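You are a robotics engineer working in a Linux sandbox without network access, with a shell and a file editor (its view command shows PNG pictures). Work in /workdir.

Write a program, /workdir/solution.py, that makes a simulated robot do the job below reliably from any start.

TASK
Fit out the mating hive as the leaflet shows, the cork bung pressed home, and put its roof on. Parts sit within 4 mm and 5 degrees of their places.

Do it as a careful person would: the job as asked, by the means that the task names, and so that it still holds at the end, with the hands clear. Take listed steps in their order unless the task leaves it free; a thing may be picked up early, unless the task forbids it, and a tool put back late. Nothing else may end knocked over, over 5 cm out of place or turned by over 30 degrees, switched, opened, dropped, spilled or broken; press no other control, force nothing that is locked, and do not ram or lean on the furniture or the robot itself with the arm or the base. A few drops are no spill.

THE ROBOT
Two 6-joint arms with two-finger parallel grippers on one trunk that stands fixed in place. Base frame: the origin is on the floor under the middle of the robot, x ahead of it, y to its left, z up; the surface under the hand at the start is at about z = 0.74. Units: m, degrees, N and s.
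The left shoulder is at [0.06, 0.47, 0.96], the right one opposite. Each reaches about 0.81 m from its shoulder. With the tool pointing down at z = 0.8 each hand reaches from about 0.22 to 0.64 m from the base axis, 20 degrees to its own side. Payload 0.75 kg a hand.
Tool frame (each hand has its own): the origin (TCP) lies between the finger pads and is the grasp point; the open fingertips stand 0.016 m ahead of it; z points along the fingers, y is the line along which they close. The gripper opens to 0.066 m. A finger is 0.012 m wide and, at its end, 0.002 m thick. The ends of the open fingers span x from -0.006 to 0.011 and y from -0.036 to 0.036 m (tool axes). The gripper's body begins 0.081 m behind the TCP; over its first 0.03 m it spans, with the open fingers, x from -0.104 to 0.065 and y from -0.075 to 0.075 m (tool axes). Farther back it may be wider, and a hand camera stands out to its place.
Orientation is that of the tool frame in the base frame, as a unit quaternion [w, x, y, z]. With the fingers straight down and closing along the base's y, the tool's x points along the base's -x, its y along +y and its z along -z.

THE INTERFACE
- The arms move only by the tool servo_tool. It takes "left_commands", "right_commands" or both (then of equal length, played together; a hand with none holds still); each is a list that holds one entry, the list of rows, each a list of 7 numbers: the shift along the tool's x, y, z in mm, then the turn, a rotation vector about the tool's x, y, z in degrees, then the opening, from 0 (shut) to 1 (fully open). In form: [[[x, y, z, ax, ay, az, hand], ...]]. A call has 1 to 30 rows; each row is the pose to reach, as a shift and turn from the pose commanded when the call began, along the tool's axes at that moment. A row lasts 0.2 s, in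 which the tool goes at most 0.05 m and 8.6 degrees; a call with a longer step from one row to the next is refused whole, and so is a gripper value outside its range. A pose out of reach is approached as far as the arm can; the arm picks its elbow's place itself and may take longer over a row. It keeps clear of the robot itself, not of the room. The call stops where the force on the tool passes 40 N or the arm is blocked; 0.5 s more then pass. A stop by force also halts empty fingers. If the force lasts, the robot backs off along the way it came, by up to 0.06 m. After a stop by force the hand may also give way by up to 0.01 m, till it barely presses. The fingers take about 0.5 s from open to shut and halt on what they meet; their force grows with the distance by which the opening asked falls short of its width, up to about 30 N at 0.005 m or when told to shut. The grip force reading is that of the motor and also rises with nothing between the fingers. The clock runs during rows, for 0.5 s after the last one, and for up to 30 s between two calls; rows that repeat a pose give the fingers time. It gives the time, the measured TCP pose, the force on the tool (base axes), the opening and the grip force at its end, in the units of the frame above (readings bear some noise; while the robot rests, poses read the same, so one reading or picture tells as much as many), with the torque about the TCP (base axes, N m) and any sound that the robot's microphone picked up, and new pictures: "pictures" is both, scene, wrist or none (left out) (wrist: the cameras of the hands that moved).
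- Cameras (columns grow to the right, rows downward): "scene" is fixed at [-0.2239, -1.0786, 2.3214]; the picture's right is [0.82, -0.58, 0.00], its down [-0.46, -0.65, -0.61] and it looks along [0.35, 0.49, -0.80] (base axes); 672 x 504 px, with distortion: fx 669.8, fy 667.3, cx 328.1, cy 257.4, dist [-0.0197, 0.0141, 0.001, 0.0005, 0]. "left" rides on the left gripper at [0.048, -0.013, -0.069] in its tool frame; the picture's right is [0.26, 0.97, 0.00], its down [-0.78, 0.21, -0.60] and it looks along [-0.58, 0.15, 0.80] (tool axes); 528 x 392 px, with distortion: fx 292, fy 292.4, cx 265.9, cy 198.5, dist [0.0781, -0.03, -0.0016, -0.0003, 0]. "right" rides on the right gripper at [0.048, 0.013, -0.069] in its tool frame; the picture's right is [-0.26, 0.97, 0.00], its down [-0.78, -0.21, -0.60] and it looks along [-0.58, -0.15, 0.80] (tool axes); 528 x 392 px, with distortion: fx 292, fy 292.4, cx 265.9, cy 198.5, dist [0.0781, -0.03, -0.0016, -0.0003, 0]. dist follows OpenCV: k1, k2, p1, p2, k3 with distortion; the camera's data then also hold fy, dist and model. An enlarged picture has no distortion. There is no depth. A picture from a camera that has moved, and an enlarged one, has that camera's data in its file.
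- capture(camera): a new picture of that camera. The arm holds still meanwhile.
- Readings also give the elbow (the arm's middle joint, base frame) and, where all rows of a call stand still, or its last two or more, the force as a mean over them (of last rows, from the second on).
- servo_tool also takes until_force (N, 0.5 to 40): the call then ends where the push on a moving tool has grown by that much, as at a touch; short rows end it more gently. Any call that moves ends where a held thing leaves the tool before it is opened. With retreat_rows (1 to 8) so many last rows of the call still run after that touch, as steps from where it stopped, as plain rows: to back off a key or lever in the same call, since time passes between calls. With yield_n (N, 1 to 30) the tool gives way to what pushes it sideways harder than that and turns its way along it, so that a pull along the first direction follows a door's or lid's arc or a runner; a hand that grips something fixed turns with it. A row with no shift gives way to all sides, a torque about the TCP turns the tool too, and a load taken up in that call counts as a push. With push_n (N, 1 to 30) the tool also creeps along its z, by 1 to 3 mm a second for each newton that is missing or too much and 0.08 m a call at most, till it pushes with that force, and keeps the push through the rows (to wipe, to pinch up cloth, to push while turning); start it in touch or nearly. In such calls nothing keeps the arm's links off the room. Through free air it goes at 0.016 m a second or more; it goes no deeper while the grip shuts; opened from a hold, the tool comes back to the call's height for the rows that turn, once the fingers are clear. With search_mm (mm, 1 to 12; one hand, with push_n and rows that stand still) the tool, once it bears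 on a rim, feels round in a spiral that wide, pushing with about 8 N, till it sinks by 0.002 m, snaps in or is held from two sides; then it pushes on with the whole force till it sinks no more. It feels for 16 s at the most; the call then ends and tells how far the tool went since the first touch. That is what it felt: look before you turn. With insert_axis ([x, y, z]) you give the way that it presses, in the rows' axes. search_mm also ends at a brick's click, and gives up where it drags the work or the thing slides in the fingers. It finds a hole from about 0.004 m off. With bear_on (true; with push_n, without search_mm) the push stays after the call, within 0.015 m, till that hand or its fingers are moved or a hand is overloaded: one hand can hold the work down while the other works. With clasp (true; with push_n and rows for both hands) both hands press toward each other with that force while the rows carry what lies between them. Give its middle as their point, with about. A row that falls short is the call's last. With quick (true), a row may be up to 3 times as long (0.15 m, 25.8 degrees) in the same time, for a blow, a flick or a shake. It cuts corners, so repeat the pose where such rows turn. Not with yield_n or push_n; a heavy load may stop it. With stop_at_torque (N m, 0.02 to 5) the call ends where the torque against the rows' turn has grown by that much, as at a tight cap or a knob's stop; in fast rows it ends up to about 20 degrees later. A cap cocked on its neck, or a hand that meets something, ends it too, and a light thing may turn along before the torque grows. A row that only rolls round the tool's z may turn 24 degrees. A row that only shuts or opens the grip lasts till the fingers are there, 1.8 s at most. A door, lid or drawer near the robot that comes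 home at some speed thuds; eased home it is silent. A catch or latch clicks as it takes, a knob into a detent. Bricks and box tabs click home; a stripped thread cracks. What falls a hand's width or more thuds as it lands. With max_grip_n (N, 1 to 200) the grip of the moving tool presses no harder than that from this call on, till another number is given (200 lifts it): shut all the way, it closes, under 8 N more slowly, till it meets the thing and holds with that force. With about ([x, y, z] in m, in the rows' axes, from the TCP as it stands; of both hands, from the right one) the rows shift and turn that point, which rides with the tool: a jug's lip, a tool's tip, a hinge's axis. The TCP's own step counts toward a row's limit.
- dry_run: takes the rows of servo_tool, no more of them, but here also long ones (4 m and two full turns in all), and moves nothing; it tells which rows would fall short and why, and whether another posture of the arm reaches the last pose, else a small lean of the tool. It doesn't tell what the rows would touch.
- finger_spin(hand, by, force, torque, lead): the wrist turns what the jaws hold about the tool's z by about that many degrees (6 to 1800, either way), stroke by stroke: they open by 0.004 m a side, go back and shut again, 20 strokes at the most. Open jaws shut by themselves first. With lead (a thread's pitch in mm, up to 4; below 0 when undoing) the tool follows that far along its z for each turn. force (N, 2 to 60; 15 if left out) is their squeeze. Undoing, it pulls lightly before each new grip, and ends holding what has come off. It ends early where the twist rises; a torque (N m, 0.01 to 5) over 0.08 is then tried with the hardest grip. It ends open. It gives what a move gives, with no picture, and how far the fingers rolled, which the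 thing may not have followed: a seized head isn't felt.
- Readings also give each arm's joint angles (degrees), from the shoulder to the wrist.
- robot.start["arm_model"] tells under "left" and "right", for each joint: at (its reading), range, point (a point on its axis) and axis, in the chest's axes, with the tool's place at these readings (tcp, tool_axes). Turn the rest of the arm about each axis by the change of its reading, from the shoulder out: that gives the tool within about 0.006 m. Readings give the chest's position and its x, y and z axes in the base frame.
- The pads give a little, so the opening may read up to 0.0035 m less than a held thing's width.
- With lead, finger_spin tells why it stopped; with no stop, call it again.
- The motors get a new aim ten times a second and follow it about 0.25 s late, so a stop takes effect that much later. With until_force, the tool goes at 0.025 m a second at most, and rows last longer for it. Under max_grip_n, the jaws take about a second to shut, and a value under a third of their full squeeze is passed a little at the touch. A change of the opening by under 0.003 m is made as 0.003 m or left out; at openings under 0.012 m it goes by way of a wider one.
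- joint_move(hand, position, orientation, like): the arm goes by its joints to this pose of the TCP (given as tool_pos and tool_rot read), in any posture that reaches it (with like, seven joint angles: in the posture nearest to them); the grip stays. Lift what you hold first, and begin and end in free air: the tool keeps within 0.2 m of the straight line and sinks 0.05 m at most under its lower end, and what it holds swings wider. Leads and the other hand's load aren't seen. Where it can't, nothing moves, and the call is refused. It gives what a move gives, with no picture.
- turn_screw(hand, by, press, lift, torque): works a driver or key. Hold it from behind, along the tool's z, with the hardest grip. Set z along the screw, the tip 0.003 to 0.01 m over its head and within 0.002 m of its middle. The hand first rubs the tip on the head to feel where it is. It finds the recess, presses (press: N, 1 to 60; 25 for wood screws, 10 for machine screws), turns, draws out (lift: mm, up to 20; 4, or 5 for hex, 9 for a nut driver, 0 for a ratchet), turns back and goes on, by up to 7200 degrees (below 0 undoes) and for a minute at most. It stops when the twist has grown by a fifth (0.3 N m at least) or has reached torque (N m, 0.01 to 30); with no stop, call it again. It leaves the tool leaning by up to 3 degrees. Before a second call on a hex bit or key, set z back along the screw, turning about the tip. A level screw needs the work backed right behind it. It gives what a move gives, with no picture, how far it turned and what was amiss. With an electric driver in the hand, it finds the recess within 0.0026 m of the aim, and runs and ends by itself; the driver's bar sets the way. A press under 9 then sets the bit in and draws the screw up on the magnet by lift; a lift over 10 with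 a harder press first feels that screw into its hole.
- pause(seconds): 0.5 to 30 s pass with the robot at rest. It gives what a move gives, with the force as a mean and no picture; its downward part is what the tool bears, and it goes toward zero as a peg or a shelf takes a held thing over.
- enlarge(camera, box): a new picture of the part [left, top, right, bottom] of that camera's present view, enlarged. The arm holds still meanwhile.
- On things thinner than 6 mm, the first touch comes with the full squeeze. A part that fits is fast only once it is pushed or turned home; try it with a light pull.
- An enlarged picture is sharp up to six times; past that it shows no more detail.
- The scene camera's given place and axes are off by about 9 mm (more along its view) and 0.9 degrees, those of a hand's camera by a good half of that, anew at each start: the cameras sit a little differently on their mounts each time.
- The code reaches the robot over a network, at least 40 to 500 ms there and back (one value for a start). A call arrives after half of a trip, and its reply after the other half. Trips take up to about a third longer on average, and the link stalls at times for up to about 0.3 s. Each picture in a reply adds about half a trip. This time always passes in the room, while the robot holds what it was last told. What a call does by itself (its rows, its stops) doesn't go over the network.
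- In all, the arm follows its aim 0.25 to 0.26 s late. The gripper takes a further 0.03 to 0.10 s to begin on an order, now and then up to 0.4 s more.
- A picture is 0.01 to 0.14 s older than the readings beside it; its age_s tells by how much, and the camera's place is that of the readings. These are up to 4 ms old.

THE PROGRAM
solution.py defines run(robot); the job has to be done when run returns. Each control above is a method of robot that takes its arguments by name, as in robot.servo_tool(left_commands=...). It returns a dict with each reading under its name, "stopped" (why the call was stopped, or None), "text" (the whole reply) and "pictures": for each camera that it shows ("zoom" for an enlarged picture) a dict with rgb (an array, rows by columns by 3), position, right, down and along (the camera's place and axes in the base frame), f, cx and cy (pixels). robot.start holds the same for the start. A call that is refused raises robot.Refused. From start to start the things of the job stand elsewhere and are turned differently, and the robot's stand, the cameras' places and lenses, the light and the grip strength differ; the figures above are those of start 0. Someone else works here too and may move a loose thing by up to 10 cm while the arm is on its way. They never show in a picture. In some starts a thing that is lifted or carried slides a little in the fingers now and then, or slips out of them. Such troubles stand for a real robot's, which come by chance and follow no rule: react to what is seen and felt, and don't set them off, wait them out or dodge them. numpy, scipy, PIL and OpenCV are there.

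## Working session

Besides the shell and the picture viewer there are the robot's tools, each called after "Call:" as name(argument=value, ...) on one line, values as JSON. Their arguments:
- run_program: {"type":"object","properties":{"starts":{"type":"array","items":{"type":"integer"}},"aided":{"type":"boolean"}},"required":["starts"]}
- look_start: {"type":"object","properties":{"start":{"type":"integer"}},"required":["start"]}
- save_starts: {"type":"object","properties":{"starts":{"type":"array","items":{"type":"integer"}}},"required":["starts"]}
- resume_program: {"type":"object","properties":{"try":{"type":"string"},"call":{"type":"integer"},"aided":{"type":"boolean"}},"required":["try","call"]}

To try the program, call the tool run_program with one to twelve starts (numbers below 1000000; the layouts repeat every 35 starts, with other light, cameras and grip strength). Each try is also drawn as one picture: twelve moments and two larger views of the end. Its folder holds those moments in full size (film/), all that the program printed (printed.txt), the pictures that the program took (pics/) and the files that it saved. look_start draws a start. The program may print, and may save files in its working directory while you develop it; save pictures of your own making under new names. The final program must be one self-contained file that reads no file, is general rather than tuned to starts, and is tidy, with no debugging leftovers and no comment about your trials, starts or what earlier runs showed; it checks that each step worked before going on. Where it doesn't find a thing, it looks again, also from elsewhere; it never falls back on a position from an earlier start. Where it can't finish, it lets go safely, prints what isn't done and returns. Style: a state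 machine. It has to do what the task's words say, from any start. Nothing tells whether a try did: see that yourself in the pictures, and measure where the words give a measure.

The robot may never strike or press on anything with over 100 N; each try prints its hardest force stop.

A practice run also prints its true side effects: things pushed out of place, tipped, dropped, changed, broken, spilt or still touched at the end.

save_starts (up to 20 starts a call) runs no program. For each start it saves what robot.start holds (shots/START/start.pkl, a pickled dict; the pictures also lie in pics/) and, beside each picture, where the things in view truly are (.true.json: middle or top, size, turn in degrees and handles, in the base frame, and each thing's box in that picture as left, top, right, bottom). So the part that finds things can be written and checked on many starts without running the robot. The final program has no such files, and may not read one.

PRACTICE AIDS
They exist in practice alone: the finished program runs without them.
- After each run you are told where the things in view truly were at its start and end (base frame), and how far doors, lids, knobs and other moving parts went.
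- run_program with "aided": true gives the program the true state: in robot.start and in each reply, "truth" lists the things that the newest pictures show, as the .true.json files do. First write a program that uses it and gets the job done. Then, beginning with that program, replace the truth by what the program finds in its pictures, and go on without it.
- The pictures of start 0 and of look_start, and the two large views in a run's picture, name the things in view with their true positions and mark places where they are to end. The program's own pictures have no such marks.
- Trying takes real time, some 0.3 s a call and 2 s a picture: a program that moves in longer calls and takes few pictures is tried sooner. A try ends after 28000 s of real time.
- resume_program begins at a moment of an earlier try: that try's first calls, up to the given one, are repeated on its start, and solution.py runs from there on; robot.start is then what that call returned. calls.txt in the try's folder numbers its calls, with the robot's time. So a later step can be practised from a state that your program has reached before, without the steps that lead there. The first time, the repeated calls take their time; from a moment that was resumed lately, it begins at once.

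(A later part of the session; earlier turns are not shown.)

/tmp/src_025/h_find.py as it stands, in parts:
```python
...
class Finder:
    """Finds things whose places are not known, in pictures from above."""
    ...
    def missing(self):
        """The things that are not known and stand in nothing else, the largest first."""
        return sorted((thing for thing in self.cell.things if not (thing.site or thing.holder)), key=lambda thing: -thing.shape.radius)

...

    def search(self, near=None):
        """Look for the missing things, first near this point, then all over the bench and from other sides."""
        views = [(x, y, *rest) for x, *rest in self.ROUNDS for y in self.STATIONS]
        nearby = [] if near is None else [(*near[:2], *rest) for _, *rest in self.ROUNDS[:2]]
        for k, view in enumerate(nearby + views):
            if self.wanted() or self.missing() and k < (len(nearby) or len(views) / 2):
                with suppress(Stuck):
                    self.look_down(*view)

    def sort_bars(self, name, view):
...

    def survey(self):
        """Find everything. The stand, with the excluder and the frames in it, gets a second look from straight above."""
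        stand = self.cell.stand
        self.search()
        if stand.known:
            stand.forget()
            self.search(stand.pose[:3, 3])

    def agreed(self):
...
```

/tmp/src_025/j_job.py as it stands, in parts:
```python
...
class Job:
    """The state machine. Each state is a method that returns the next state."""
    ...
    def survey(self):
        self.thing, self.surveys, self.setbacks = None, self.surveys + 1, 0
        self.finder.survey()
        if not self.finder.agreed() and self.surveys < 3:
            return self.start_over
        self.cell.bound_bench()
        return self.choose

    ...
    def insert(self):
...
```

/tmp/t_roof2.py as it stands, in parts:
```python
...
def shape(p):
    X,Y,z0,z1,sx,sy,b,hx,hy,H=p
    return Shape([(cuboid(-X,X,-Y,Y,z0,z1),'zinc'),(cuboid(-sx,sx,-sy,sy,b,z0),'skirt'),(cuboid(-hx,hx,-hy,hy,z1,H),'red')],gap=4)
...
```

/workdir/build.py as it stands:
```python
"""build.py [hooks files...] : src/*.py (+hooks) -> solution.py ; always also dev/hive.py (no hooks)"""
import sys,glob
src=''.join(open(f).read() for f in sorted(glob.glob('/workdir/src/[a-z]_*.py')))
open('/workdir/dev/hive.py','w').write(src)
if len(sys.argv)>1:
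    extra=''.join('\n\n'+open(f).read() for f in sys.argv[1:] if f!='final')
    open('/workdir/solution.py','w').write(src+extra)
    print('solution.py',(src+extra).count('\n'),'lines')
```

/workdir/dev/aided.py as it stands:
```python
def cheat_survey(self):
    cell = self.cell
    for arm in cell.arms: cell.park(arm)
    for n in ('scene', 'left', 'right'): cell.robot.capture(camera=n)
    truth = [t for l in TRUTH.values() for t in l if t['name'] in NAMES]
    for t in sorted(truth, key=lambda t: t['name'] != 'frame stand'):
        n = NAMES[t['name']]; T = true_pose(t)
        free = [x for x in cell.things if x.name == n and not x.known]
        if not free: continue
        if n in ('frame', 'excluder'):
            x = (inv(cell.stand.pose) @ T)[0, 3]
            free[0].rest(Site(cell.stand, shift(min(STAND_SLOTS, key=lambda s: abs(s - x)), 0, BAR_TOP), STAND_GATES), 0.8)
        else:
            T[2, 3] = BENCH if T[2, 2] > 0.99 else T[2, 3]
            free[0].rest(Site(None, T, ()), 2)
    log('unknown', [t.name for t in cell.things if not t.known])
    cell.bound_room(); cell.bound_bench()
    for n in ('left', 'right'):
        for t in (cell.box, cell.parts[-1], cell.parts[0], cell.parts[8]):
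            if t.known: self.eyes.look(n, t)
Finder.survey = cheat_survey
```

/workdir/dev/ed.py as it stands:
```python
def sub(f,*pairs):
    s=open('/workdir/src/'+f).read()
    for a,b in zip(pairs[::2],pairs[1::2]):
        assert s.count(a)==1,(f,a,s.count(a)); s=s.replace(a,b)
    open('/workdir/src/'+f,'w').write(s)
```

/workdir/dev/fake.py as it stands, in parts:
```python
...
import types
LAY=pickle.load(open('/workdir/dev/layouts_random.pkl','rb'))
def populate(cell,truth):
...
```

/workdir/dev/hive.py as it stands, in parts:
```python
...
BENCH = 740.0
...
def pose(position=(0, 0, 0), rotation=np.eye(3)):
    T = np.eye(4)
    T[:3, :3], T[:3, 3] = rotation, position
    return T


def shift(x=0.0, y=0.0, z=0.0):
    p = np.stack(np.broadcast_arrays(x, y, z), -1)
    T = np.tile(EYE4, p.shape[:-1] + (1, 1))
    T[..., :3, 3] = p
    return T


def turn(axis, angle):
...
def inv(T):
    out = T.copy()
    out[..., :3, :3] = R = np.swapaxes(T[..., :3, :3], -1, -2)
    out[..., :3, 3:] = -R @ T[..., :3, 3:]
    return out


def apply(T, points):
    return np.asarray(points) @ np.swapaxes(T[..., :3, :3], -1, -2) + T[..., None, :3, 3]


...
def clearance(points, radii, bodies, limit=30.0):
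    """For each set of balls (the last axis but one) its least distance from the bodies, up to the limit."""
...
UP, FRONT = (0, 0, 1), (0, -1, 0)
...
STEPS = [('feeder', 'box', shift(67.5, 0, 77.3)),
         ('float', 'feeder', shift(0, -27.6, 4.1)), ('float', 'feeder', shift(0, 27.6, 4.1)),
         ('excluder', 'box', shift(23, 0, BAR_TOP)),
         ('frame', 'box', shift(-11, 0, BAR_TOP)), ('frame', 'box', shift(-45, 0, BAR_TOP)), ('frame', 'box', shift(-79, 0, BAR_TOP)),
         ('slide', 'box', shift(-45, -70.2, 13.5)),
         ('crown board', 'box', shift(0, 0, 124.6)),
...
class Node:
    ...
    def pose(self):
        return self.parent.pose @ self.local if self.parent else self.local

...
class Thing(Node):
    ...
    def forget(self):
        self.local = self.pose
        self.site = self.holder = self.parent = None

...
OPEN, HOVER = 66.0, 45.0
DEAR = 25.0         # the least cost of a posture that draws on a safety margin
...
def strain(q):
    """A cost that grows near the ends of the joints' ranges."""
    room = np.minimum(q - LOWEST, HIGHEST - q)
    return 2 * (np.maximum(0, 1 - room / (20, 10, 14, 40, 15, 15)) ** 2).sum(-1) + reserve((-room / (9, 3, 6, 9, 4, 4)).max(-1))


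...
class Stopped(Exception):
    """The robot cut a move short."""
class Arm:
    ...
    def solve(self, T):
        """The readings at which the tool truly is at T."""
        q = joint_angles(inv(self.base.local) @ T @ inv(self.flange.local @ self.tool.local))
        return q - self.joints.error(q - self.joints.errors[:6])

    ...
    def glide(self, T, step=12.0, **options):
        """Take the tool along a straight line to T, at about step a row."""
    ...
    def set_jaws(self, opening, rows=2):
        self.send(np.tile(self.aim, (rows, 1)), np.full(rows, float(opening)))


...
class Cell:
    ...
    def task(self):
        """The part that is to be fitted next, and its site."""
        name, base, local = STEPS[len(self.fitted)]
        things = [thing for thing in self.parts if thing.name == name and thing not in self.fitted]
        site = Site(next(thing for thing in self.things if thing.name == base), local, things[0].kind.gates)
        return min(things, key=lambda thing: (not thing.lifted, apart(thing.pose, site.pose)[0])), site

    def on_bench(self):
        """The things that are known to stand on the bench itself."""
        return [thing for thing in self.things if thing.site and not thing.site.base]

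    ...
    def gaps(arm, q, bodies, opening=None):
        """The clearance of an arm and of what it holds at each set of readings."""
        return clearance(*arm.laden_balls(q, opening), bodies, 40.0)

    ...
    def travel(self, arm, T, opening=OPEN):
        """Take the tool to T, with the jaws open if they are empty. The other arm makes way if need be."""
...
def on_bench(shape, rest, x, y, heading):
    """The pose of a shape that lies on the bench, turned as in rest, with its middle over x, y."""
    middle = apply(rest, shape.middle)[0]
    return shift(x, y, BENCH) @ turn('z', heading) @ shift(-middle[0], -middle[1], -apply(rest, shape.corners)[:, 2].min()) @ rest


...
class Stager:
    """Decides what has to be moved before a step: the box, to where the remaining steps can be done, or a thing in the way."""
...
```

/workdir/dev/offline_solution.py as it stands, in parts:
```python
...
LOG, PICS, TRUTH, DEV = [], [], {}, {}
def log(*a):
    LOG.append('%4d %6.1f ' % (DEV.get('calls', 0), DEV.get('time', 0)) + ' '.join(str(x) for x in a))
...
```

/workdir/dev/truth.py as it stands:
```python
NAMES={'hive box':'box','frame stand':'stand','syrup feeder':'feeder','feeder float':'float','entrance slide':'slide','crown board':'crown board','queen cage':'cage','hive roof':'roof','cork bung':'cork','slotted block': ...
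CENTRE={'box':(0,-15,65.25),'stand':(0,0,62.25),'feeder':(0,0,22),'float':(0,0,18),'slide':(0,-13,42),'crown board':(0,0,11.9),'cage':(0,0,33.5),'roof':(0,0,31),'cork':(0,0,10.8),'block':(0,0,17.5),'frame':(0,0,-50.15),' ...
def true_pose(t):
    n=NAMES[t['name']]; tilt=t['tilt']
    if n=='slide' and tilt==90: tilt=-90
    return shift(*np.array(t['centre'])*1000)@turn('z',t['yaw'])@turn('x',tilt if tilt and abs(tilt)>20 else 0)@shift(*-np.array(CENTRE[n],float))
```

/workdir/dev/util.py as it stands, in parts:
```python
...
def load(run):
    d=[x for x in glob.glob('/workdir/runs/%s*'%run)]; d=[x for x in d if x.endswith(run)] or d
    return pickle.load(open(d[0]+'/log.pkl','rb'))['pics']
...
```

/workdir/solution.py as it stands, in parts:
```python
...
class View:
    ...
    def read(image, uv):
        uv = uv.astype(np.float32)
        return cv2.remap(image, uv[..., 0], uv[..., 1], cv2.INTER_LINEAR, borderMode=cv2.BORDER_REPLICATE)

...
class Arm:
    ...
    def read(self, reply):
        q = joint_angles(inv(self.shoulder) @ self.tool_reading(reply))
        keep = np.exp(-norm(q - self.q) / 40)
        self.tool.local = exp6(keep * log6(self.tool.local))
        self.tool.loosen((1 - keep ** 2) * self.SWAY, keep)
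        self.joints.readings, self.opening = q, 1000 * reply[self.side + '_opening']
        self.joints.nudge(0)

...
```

View /workdir/pics/a.png

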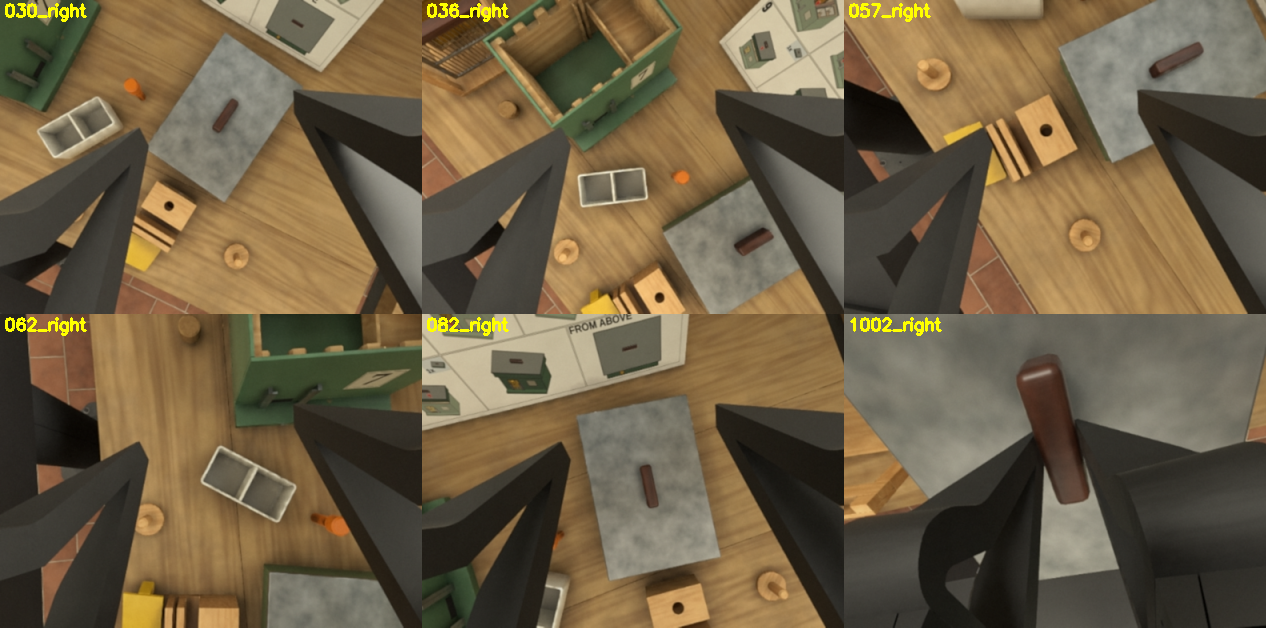

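```bash
cd /workdir; python3 - <<'E'
import sys; sys.path.insert(0,'/workdir/dev')
from ed import sub
sub('h_find.py',
'''    def search(self, near=None):
        """Look for the missing things, first near this point, then all over the bench and from other sides."""
''','''    def comb(self, near):
        """Look for the missing things, first near this point, then all over the bench and from other sides."""
''',
'''    def survey(self):
        """Find everything. The stand, with the excluder and the frames in it, gets a second look from straight above."""
        stand = self.cell.stand
        self.search()
        if stand.known:
            stand.forget()
            self.search(stand.pose[:3, 3])
''','''    def search(self, near=None):
        """Find the missing things. The stand and the slide are easily misread, so they get a second look from straight above."""
        doubtful = [thing for thing in self.missing() if thing.name in ('stand', 'slide')]
        self.comb(near)
        for thing in doubtful:
            if thing.known:
                thing.forget()
                self.comb(apply(thing.pose, thing.shape.middle)[0])
''')
sub('j_job.py',"self.finder.survey()","self.finder.search()")
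E
grep -n "survey\|\.search" dev/*.py | grep -v "^dev/hive\|^dev/offline_sol" | head
cat > dev/drops2.py <<'E'
# dev: let things topple onto the open bench, to practise the recovery
_carry, _give_up, _choose = Job.carry, Job.give_up, Job.choose
def carry(self):
    thing, (arm, grip, site) = self.thing, self.legs[0]
    done = DEV.setdefault('dropped', set())
    if thing in done or thing.name not in ('frame', 'excluder', 'cork') or thing is not self.cell.task()[0]: return _carry(self)
    done.add(thing); cell = self.cell; rng = np.random.default_rng(len(done)); best = None
    bodies = cell.room + cell.bodies(thing)
    for k in range(1500):
        rest = turn('y', 62 if thing.name == 'cork' else 35) @ turn('z', rng.uniform(0, 360) if thing.name == 'cork' else 0)
        x, y, h = rng.uniform(340, 560), rng.uniform(-650, 450), rng.uniform(0, 360)
        T = shift(z=8) @ on_bench(thing.shape, rest, x, y, h)
        room = clearance(np.array([[x, y, BENCH + 10]]), 0.0, bodies[2:], 110.0)
        if room < 60: continue
        tool = T @ inv(thing.local); q = arm.solve(tool)
        if strain(q) < DEAR and cell.gaps(arm, q, bodies[1:]) > 14 and cell.gaps(arm, q, bodies[:1]) > 3:
            cost = strain(q) - room / 5
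            if best is None or cost < best[0]: best = cost, tool, room
    if best is None: return _carry(self)
    cell.travel(arm, best[1]); arm.set_jaws(OPEN); arm.glide(shift(z=40) @ best[1]); arm.set_jaws(0)
    log('DROP', thing.name, 'from', best[1][:3, 3], best[2]); self.troubles = self.setbacks = 0
    raise Stopped('forced drop')
Job.carry = carry
def choose(self):
    cell = self.cell
    while len(cell.fitted) < len(STEPS) and len(cell.fitted) not in (3, 4, 8, 9):
        thing = cell.task()[0]; cell.fitted.append(thing); DEV.setdefault('skipped', []).append(thing)
        if thing.name == 'feeder': cell.fitted += [t for t in cell.parts if t.name == 'float']
    return _choose(self)
Job.choose = choose
def give_up(self, reason):
    log('GAVE UP', reason)
    thing = self.cell.task()[0]
    if self.thing and self.thing.holder or thing not in DEV.get('dropped', ()): return _give_up(self, reason)
    log('SKIP', thing.name); self.cell.fitted.append(thing); DEV.setdefault('gone', []).append(thing); self.attempts = self.setbacks = self.troubles = 0
    return self.choose
Job.give_up = give_up
_missing = Finder.missing
Finder.missing = lambda self: [t for t in _missing(self) if t not in DEV.get('gone', ())]
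Finder.ROUNDS = Finder.ROUNDS[:4]
Stager.better_place = lambda self, urgent: None
E
python3 - <<'E'
import pickle
L=pickle.load(open('/workdir/dev/layouts_random.pkl','rb'))
for n in range(32):
    b=[t for t in L[n] if t['name']=='hive box'][0]; print(n,b['centre'][:2],b['yaw'],end=' | ')
E
```

```text
dev/aided.py:1:def cheat_survey(self):
dev/aided.py:21:Finder.survey = cheat_survey
dev/bench.py:6:    P=pickle.load(open(d+'/log.pkl','rb'))['pics']; lines=[l for l in open(d+'/log.txt') if re.search(r'  pic \d+',l)]
dev/bench.py:9:        m=re.search(r'vs truth \[(.*)\] tilt (-?\d+)/',l)
dev/hooks.py:104:for _n in ('reach', 'grasp', 'drag', 'carry', 'insert', 'shelve', 'release', 'recover', 'seek', 'give_up', 'finish', 'let_go', 'start_over', 'survey'): stated(_n)
dev/osum.py:5:        m=re.search(r'PLAN (\w+)[a-z ]* (\S+) (.*?)( \(\S+s\))? *$',l)
dev/osum.py:9:        if re.search('== (recover|give_up|shelve|let_go)|Traceback',l): out.append('!!'+l[12:70])
dev/t_find.py:3:def survey_data(s,run='012'):
dev/t_find.py:15:    cell,D,truth=survey_data(s); eyes=Eyes(cell); K={t.name:t for t in cell.things}
dev/t_find2.py:4:    cell,D,truth=survey_data(s); eyes=Eyes(cell); F=Finder(cell,eyes); t0=time.time(); cur={}; notes=[]
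0 [0.395, -0.098] 3.0 | 1 [0.55, -0.149] 175.0 | 2 [0.513, -0.158] -88.0 | 3 [0.48, -0.016] -88.0 | 4 [0.417, -0.096] 0.0 | 5 [0.424, -0.165] -90.0 | 6 [0.445, -0.17] -90.0 | 7 [0.617, -0.295] 65.0 | 8 [0.478, -0.057] -91.0 | 9 [0.591, -0.192] 179.0 | 10 [0.607, -0.073] 6.0 | 11 [0.638, -0.115] 11.0 | 12 [0.507, -0.019] -84.0 | 13 [0.561, -0.024] 101.0 | 14 [0.57, -0.132] -4.0 | 15 [0.546, -0.085] 81.0 | 16 [0.656, -0.116] 172.0 | 17 [0.544, -0.06] 163.0 | 18 [0.529, -0.241] -166.0 | 19 [0.529, -0.025] 3.0 | 20 [0.543, 0.0] -1.0 | 21 [0.569, -0.125] -171.0 | 22 [0.62, -0.055] 171.0 | 23 [0.462, -0.14] 167.0 | 24 [0.397, -0.13] -78.0 | 25 [0.547, -0.16] -85.0 | 26 [0.651, -0.134] 89.0 | 27 [0.525, 0.034] -4.0 | 28 [0.548, 0.019] 75.0 | 29 [0.453, -0.156] 20.0 | 30 [0.515, -0.112] -86.0 | 31 [0.494, -0.075] -149.0 | 
```

```bash
cd /workdir; sed -i 's/^def cheat_survey(self):/def cheat_survey(self, near=None):/; s/^Finder.survey = /Finder.search = /' dev/aided.py; python3 build.py dev/truth.py dev/hooks.py dev/drops2.py; python3 -c "import ast;ast.parse(open('solution.py').read())"
```

```text
solution.py 2336 lines
```

Call:
run_program(starts=[245,249,250,269], aided=true)

```text
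start 245: the program ran to its end; ended at 813 s after 344 calls; force stops 0; side effects: none; picture: runs/026_start245/film.png
truly, at the start (base frame, m): hive box middle [0.395, -0.098, 0.805], turned 3.0 degrees; comb frame middle [0.361, 0.202, 0.814], turned -85.0 degrees; comb frame middle [0.365, 0.153, 0.814], turned -85.0 degrees; comb frame middle [0.369, 0.103, 0.814], turned -85.0 degrees; queen excluder middle [0.373, 0.053, 0.809], turned -85.0 degrees; syrup feeder middle [0.306, -0.278, 0.762], turned 10.0 degrees; feeder float middle [0.304, -0.387, 0.758], turned 133.0 degrees; feeder float middle [0.411, -0.244, 0.758], turned -104.0 degrees; entrance slide middle [0.404, -0.647, 0.744], turned -79.0 degrees; crown board middle [0.409, 0.383, 0.752], turned -83.0 degrees; queen cage middle [0.349, -0.43, 0.749], turned 4.0 degrees; hive roof middle [0.566, -0.444, 0.771], turned -70.0 degrees; cork bung middle [0.595, -0.071, 0.751], turned 36.0 degrees; frame stand middle [0.367, 0.128, 0.802], turned -85.0 degrees; slotted block middle [0.367, -0.503, 0.757], turned -88.0 degrees
truly, at the end (base frame, m): hive box middle [0.396, -0.097, 0.805], turned 3.0 degrees; comb frame middle [0.361, 0.202, 0.814], turned -85.0 degrees; comb frame middle [0.365, 0.153, 0.814], turned -85.0 degrees; syrup feeder middle [0.306, -0.278, 0.762], turned 10.0 degrees; feeder float middle [0.304, -0.387, 0.758], turned 133.0 degrees; feeder float middle [0.411, -0.244, 0.758], turned -104.0 degrees; entrance slide middle [0.404, -0.647, 0.744], turned -79.0 degrees; crown board middle [0.395, -0.082, 0.877], turned 3.0 degrees; queen cage middle [0.349, -0.43, 0.749], turned 4.0 degrees; hive roof middle [0.566, -0.444, 0.771], turned -70.0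 degrees; cork bung middle [0.463, -0.079, 0.876], turned 83.0 degrees; slotted block middle [0.367, -0.503, 0.757], turned -88.0 degrees
The hive is fitted out and roofed.
fitted 12 troubles 1 calls 344 cpu 201

start 249: the program ran to its end; ended at 1269 s after 542 calls; force stops 0; side effects: none; picture: runs/026_start249/film.png
truly, at the start (base frame, m): hive box middle [0.417, -0.096, 0.805], turned 0.0 degrees; comb frame middle [0.426, 0.235, 0.814], turned -74.0 degrees; comb frame middle [0.44, 0.187, 0.814], turned -74.0 degrees; comb frame middle [0.454, 0.139, 0.814], turned -74.0 degrees; queen excluder middle [0.469, 0.091, 0.809], turned -74.0 degrees; syrup feeder middle [0.585, -0.039, 0.762], turned -179.0 degrees; feeder float middle [0.393, -0.243, 0.758], turned 89.0 degrees; feeder float middle [0.471, -0.281, 0.758], turned 8.0 degrees; entrance slide middle [0.323, -0.349, 0.744], turned -118.0 degrees; crown board middle [0.493, 0.463, 0.752], turned 95.0 degrees; queen cage middle [0.331, -0.232, 0.773], turned -42.0 degrees; hive roof middle [0.627, -0.406, 0.771], turned 81.0 degrees; cork bung middle [0.68, -0.169, 0.751], turned 99.0 degrees; frame stand middle [0.447, 0.163, 0.802], turned -74.0 degrees
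truly, at the end (base frame, m): hive box middle [0.415, -0.086, 0.805], turned -4.0 degrees; comb frame middle [0.426, 0.235, 0.814], turned -74.0 degrees; comb frame middle [0.44, 0.187, 0.814], turned -74.0 degrees; syrup feeder middle [0.585, -0.039, 0.762], turned -179.0 degrees; feeder float middle [0.393, -0.243, 0.758], turned 89.0 degrees; feeder float middle [0.471, -0.281, 0.758], turned 8.0 degrees; entrance slide middle [0.323, -0.349, 0.744], turned -118.0 degrees; crown board middle [0.416, -0.07, 0.877], turned -4.0 degrees; queen cage middle [0.331, -0.232, 0.773], turned -42.0 degrees; hive roof middle [0.627, -0.406, 0.771], turned 81.0 degrees; cork bung middle [0.484, -0.075, 0.876], turned -31.0 degrees; slotted block middle [0.405, -0.455, 0.757], turned -90.0 degrees
The hive is fitted out and roofed.
fitted 12 troubles 1 calls 542 cpu 341

start 250: the program ran to its end; ended at 1048 s after 406 calls; force stops 0; side effects: none; picture: runs/026_start250/film.png
truly, at the start (base frame, m): hive box middle [0.424, -0.165, 0.805], turned -90.0 degrees; comb frame middle [0.488, 0.164, 0.814], turned -82.0 degrees; comb frame middle [0.496, 0.114, 0.814], turned -82.0 degrees; comb frame middle [0.503, 0.065, 0.814], turned -82.0 degrees; queen excluder middle [0.51, 0.015, 0.809], turned -82.0 degrees; syrup feeder middle [0.367, -0.339, 0.762], turned -116.0 degrees; feeder float middle [0.311, -0.434, 0.758], turned -83.0 degrees; feeder float middle [0.52, -0.385, 0.758], turned -101.0 degrees; entrance slide middle [0.626, -0.328, 0.744], turned -150.0 degrees; crown board middle [0.546, 0.326, 0.752], turned 160.0 degrees; queen cage middle [0.379, -0.455, 0.773], turned -64.0 degrees; hive roof middle [0.614, -0.596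, 0.771], turned 95.0 degrees; frame stand middle [0.499, 0.089, 0.802], turned -82.0 degrees; slotted block middle [0.355, -0.555, 0.757], turned -90.0 degrees
truly, at the end (base frame, m): hive box middle [0.424, -0.165, 0.805], turned -90.0 degrees; comb frame middle [0.488, 0.163, 0.814], turned -82.0 degrees; comb frame middle [0.495, 0.114, 0.814], turned -82.0 degrees; comb frame middle [0.44, -0.154, 0.814], turned -90.0 degrees; queen excluder middle [0.44, -0.188, 0.809], turned 91.0 degrees; syrup feeder middle [0.367, -0.339, 0.762], turned -116.0 degrees; feeder float middle [0.311, -0.434, 0.758], turned -83.0 degrees; feeder float middle [0.52, -0.385, 0.758], turned -101.0 degrees; entrance slide middle [0.626, -0.328, 0.744], turned -150.0 degrees; crown board middle [0.546, 0.326, 0.752], turned 160.0 degrees; queen cage middle [0.379, -0.455, 0.773], turned -64.0 degrees; hive roof middle [0.614, -0.596, 0.771], turned 95.0 degrees; slotted block middle [0.355, -0.555, 0.757], turned -90.0 degrees
Not done: crown board, cork, cage, roof (no way to move the crown board).
fitted 8 troubles 3 calls 406 cpu 396

start 269: the program ran to its end; ended at 982 s after 419 calls; force stops 0; side effects: none; picture: runs/026_start269/film.png
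truly, at the start (base frame, m): hive box middle [0.396, -0.13, 0.805], turned -78.0 degrees; comb frame middle [0.391, 0.232, 0.814], turned -75.0 degrees; comb frame middle [0.403, 0.183, 0.814], turned -75.0 degrees; comb frame middle [0.416, 0.135, 0.814], turned -75.0 degrees; queen excluder middle [0.429, 0.087, 0.809], turned -75.0 degrees; syrup feeder middle [0.355, -0.301, 0.762], turned -89.0 degrees; feeder float middle [0.311, -0.394, 0.758], turned -119.0 degrees; feeder float middle [0.561, -0.152, 0.758], turned 173.0 degrees; entrance slide middle [0.288, -0.606, 0.744], turned 76.0 degrees; crown board middle [0.506, 0.42, 0.752], turned 109.0 degrees; queen cage middle [0.374, -0.602, 0.773], turned -164.0 degrees; hive roof middle [0.559, -0.427, 0.771], turned -115.0 degrees; cork bung middle [0.281, 0.089, 0.751], turned -105.0 degrees; frame stand middle [0.41, 0.159, 0.802], turned -75.0 degrees
truly, at the end (base frame, m): hive box middle [0.397, -0.13, 0.805], turned -78.0 degrees; comb frame middle [0.391, 0.232, 0.814], turned -75.0 degrees; comb frame middle [0.403, 0.183, 0.814], turned -75.0 degrees; syrup feeder middle [0.355, -0.301, 0.762], turned -89.0 degrees; feeder float middle [0.311, -0.394, 0.758], turned -119.0 degrees; entrance slide middle [0.288, -0.606, 0.744], turned 76.0 degrees; crown board middle [0.412, -0.127, 0.877], turned -78.0 degrees; queen cage middle [0.374, -0.602, 0.773], turned -164.0 degrees; hive roof middle [0.559, -0.427, 0.771], turned -115.0 degrees; cork bung middle [0.425, -0.193, 0.876], turned 17.0 degrees; slotted block middle [0.355, -0.505, 0.757], turned -90.0 degrees
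The hive is fitted out and roofed.
fitted 12 troubles 1 calls 419 cpu 269
```

```bash
cd /workdir; for s in 245 249 250 269; do echo "-- $s"; grep -h "DROP\|recover\|GAVE\|SKIP\|STOPPED\|RELEASED\|gate .* False\|FOUND \(frame\|excl\|cork\|slide\)\|look_down" runs/026_start$s/log.txt | awk '$1>45 || /slide \[/' | cut -c1-130; done
```

```text
-- 245
   8    9.0 FOUND slide [ 447.1 -637.7  743.4] vs truth [-0.1  1.6  1.6] tilt 71/70
  37  109.0 FOUND slide [ 448.  -641.5  745.1] vs truth [ 0.9 -2.9  3. ] tilt 71/70
  67  198.8 DROP excluder from [ 550.9 -264.8  841.4] 61.60860787838295
  67  198.8 == recover excluder Stopped('forced drop')
  79  229.2 FOUND excluder [ 570.  -269.8  752.2] vs truth [ 1.9 -2.4  1.6] tilt 86/84
  79  229.2 look_down [ 561.1 -259.9  440.     0.     0. ] missing [] (3.0s)
 153  371.4 RELEASED excluder off [-0.8 -0.1  0.1  0.2 -1.8  0.2] TRUE [ 0.8 -0.2  0.3] tilt 0 yaw 0 (2.2s)
 174  422.6 DROP frame from [516.2 176.4 840.4] 99.81837529735554
 174  422.6 == recover frame Stopped('forced drop')
 186  450.7 FOUND frame [489.5 199.9 750.3] vs truth [ 1.  -0.3  0.3] tilt 89/87
 186  450.7 look_down [516.9 170.3 440.    0.    0. ] missing [] (2.3s)
 263  631.3 RELEASED frame off [-0.2 -0.6  0.5  0.   0.5  0.1] TRUE [1.8 0.5 1. ] tilt 0 yaw 0 (2.3s)
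 303  708.7 RELEASED crown board off [0.5 0.8 0.2 0.  0.  0. ] TRUE [ 0.8 -0.   0.8] tilt 0 yaw 0 (2.5s)
 342  797.8 RELEASED cork off [ 0.2 -0.5  0.1 -0.3  0.2 -0.4] TRUE [0.6 1.1 0.2] tilt 0 yaw 35 
-- 249
  23   83.4 FOUND slide [ 364.1 -369.7  741.9] vs truth [ 2.2 -0.4  0.2] tilt 71/70
  49  160.4 look_down [ 620. -620.  380.  -25.    0.] missing [cork] 
  54  175.4 look_down [620. 400. 380. -25.   0.] missing [cork] 
  57  181.1 look_down [620. 130. 380. -25.   0.] missing [cork] 
  61  187.1 FOUND cork [ 679.4 -167.3  740. ] vs truth [-0.6  1.7 -0.2] tilt 0/0
  61  187.1 look_down [ 620. -370.  380.  -25.    0.] missing [] 
  65  193.4 look_down [445.  164.2 440.    0.    0. ] missing [] (8.3s)
  70  214.5 FOUND slide [ 364.9 -370.5  744.2] vs truth [ 2.9 -1.3  1.7] tilt 71/71
  70  214.5 look_down [ 325.2 -350.5  440.     0.     0. ] missing [] (9.2s)
  98  287.4 DROP excluder from [391.8 398.5 841.6] 88.93771997864815
  98  287.4 == recover excluder Stopped('forced drop')
 110  317.7 FOUND excluder [395.2 441.2 754.2] vs truth [-1.8  0.7  0.3] tilt 86/84
 110  317.7 look_down [363.5 416.9 440.    0.    0. ] missing [] (2.5s)
 196  476.3 RELEASED excluder off [ 0.7 -0.6  0.2  0.   2.2 -0.1] TRUE [ 0.  -0.   0.4] tilt 0 yaw -0 (2.5s)
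 213  518.7 DROP frame from [355.3 377.7 836.4] 94.39434022635335
 213  518.7 == recover frame Stopped('forced drop')
 227  553.5 FOUND frame [349.  407.1 749.8] vs truth [-1.1  0.4 -1.4] tilt 89/85
 227  553.5 look_down [348.5 375.6 440.    0.    0. ] missing [] 
 275  654.0   gate 107.5 False height 41.4 at [ 4.3  0.4 39.8  1.2 -1.4 -0.1] (4.8s)
 280  659.4 == recover frame Lost(frame)
 291  688.5 == recover frame Lost(frame)
 300  706.6 == recover frame Lost(frame)
 307  727.0 == recover frame Lost(frame)
 318  755.7 == recover frame Lost(frame)
 366  833.1 RELEASED frame off [ 0.5  0.7  0.7 -0.3  0.2 -0.1] TRUE [0.9 0.3 1. ] tilt 0 yaw -0 (2.4s)
 373  855.2 look_down [ 520 -620  440    0    0] missing [box, stand, crown board, block, feeder, slide, cage, float, float, cork]
 378  880.2 look_down [520 400 440   0   0] missing [box, stand, block, feeder, slide, cage, float, float, cork] (16.7s)
 384  902.2 look_down [520 130 440   0   0] missing [block, slide, cage, float, float, cork] (21.7s)
 389  929.4 FOUND slide [ 363.7 -372.4  742.3] vs truth [ 1.6 -3.3  0.6] tilt 71/70
 391  929.4 FOUND cork [ 679.2 -170.3  740. ] vs truth [-0.8 -1.3 -0.2] tilt 0/0
 391  929.4 look_down [ 520 -370  440    0    0] missing [cage, float] (13.7s)
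 396  949.1 look_down [ 520 -120  440    0    0] missing [] (5.8s)
 400  959.2 look_down [445.5 163.3 440.    0.    0. ] missing [] (7.2s)
 404  971.8 FOUND slide [ 365.2 -371.8  743.9] vs truth [ 3.2 -2.6  1.5] tilt 71/71
 404  971.8 look_down [ 325.1 -351.9  440.     0.     0. ] missing [] (7.4s)
 436 1044.5 RELEASED crown board off [ 0.4 -0.6  0.4  0.1 -0.1  0.1] TRUE [1.7 0.6 0.8] tilt 0 yaw 1 
 474 1111.9 RELEASED crown board off [-0.6  0.3  0.5  0.2  0.  -0.2] TRUE [-0.   0.   0.7] tilt 0 yaw -0 (2.0s)
 494 1156.7 DROP cork from [ 468.7 -636.3  774.5] 110.0
 494 1156.7 == recover cork Stopped('forced drop')
 503 1174.6 FOUND cork [ 450.5 -645.8  740. ] vs truth [ 3.5 -1.8 -0.2] tilt 0/0
 503 1174.6 look_down [ 447.6 -644.1  440.     0.     0. ] missing [] 
 539 1253.3 RELEASED cork off [ 0.2  0.1  0.3 -0.  -0.5  0.1] TRUE [-0.5 -0.   0.6] tilt 0 yaw -27 
-- 250
  24   81.1 FOUND slide [ 653.9 -373.6  741.4] vs truth [ 6.2 -7.4 -1.4] tilt 71/71
  35  115.7 FOUND slide [ 652.7 -368.4  743.9] vs truth [ 4.9 -2.3  2. ] tilt 71/70
  64  191.4 DROP excluder from [ 480.6 -598.   841.5] 68.90055583214033
  64  191.4 == recover excluder Stopped('forced drop')
  77  221.6 FOUND excluder [ 455.  -594.4  752.4] vs truth [ 5.4 -2.4  2.2] tilt 86/85
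  77  221.6 look_down [ 451.4 -613.4  440.     0.     0. ] missing [] (2.5s)
  96  275.9 == recover excluder Stuck('no free way for the right arm')
  97  278.4 == recover excluder Stuck('no free way for the right arm')
  98  288.3 == recover excluder Stuck('no free way for the right arm')
  99  297.9 == recover excluder Stuck('no free way for the right arm')
 234  559.4 RELEASED excluder off [ 1.3 -0.5 -0.9  1.2  3.7  0.6] TRUE [-0.   1.   0.3] tilt 0 yaw 1 (4.0s)
 244  580.3 look_down [ 520 -620  440    0    0] missing [box, stand, crown board, feeder, slide, cage, float, cork] (24.0s)
 249  612.4 look_down [520 400 440   0   0] missing [box, stand, feeder, slide, cage, float, cork] (14.4s)
 253  631.5 look_down [520 130 440   0   0] missing [box, feeder, slide, cage, float, cork] (21.4s)
 259  657.4 FOUND slide [ 654.4 -374.2  741.9] vs truth [ 7.1 -7.7 -0.8] tilt 71/71
 262  657.4 FOUND cork [ 559.  -212.4  740. ] vs truth [ 8.  -8.4 -0.2] tilt 0/0
 262  657.4 look_down [ 520 -370  440    0    0] missing [] (19.4s)
 266  681.1 look_down [501.2  90.6 440.    0.    0. ] missing [] (8.2s)
 270  693.1 FOUND slide [ 652.3 -367.8  744. ] vs truth [ 4.5 -1.7  1.9] tilt 71/70
 270  693.1 look_down [ 630.5 -330.5  440.     0.     0. ] missing [] (8.8s)
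 296  771.3 DROP frame from [385.6 395.4 837.1] 110.0
 296  771.3 == recover frame Stopped('forced drop')
 304  806.1 == recover frame Lost(frame)
 312  832.9 == recover frame Lost(frame)
 324  861.3 look_down [505.9  91.1 440.    0.    0. ] missing [frame] 
 327  866.6 look_down [505.9  91.1 340.   25.    0. ] missing [frame] 
 331  879.7 look_down [ 520 -620  440    0    0] missing [frame] 
 335  885.7 FOUND frame [387.5 430.1 749.2] vs truth [ 2.5  2.5 -0.5] tilt 89/87
 335  885.7 look_down [520 400 440   0   0] missing [] (2.1s)
 403 1017.1 RELEASED frame off [-0.6  0.7  0.4  0.2 -1.2  0.2] TRUE [0. 1. 1.] tilt 0 yaw 0 (2.4s)
 403 1017.1 GAVE UP no way to move the crown board
-- 269
   8    8.4 FOUND slide [ 243.5 -592.1  743.3] vs truth [-2.   2.4  0.6] tilt 71/71
  37  105.3 FOUND slide [ 243.2 -597.4  745.2] vs truth [-2.2 -2.   2.9] tilt 71/71
  62  174.7 DROP excluder from [ 458.9 -664.   843.5] 93.38380909527052
  62  174.7 == recover excluder Stopped('forced drop')
  73  198.9 FOUND excluder [ 478.9 -686.   751.9] vs truth [-4.8 -0.7  2.3] tilt 86/85
  73  198.9 look_down [ 490.5 -663.7  440.     0.     0. ] missing [] (2.3s)
 180  406.7 RELEASED excluder off [ 0.7 -0.6  0.2  0.1  2.1 -0.3] TRUE [-0.3  0.6  0.4] tilt 0 yaw 0 (2.1s)
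 197  461.5 DROP frame from [342.5 400.8 839. ] 105.81899870892892
 197  461.5 == recover frame Stopped('forced drop')
 207  502.6 == recover frame Lost(frame)
 220  529.6 FOUND frame [345.  426.2 748.2] vs truth [-3.1  0.2  1.5] tilt 89/90
 220  529.6 look_down [404.5 158.7 440.    0.    0. ] missing [] (2.1s)
 297  677.7 RELEASED frame off [ 1.2 -0.7  0.7 -0.1  2.4  0.1] TRUE [-0.8  1.8  1. ] tilt 0 yaw -0 (2.4s)
 332  746.8 RELEASED crown board off [-0.2  0.4  0.2  0.   0.  -0.1] TRUE [0.4 1.3 0.8] tilt 0 yaw 0 (2.5s)
 336  767.6 == recover cork Lost(cork)
 343  783.9 look_down [277.7  88.  440.    0.    0. ] missing [cork] 
 348  797.6 FOUND cork [296.8  15.4 740. ] vs truth [-4.2  0.4 -0.2] tilt 0/0
 348  797.6 look_down [277.7  88.  340.   25.    0. ] missing [] (4.0s)
 369  875.2 DROP cork from [ 547.8 -648.   774.3] 73.94531257945464
 369  875.2 == recover cork Stopped('forced drop')
 378  894.5 FOUND cork [ 568.7 -627.4  740. ] vs truth [-4.3 -0.4 -0.2] tilt 0/0
 378  894.5 look_down [ 564. -633.  440.    0.    0.] missing [] (2.2s)
 417  969.1 RELEASED cork off [ 0.3  0.1  0.3  0.1 -0.2  0.4] TRUE [ 0.  -0.9  0.4] tilt 0 yaw -10 
```

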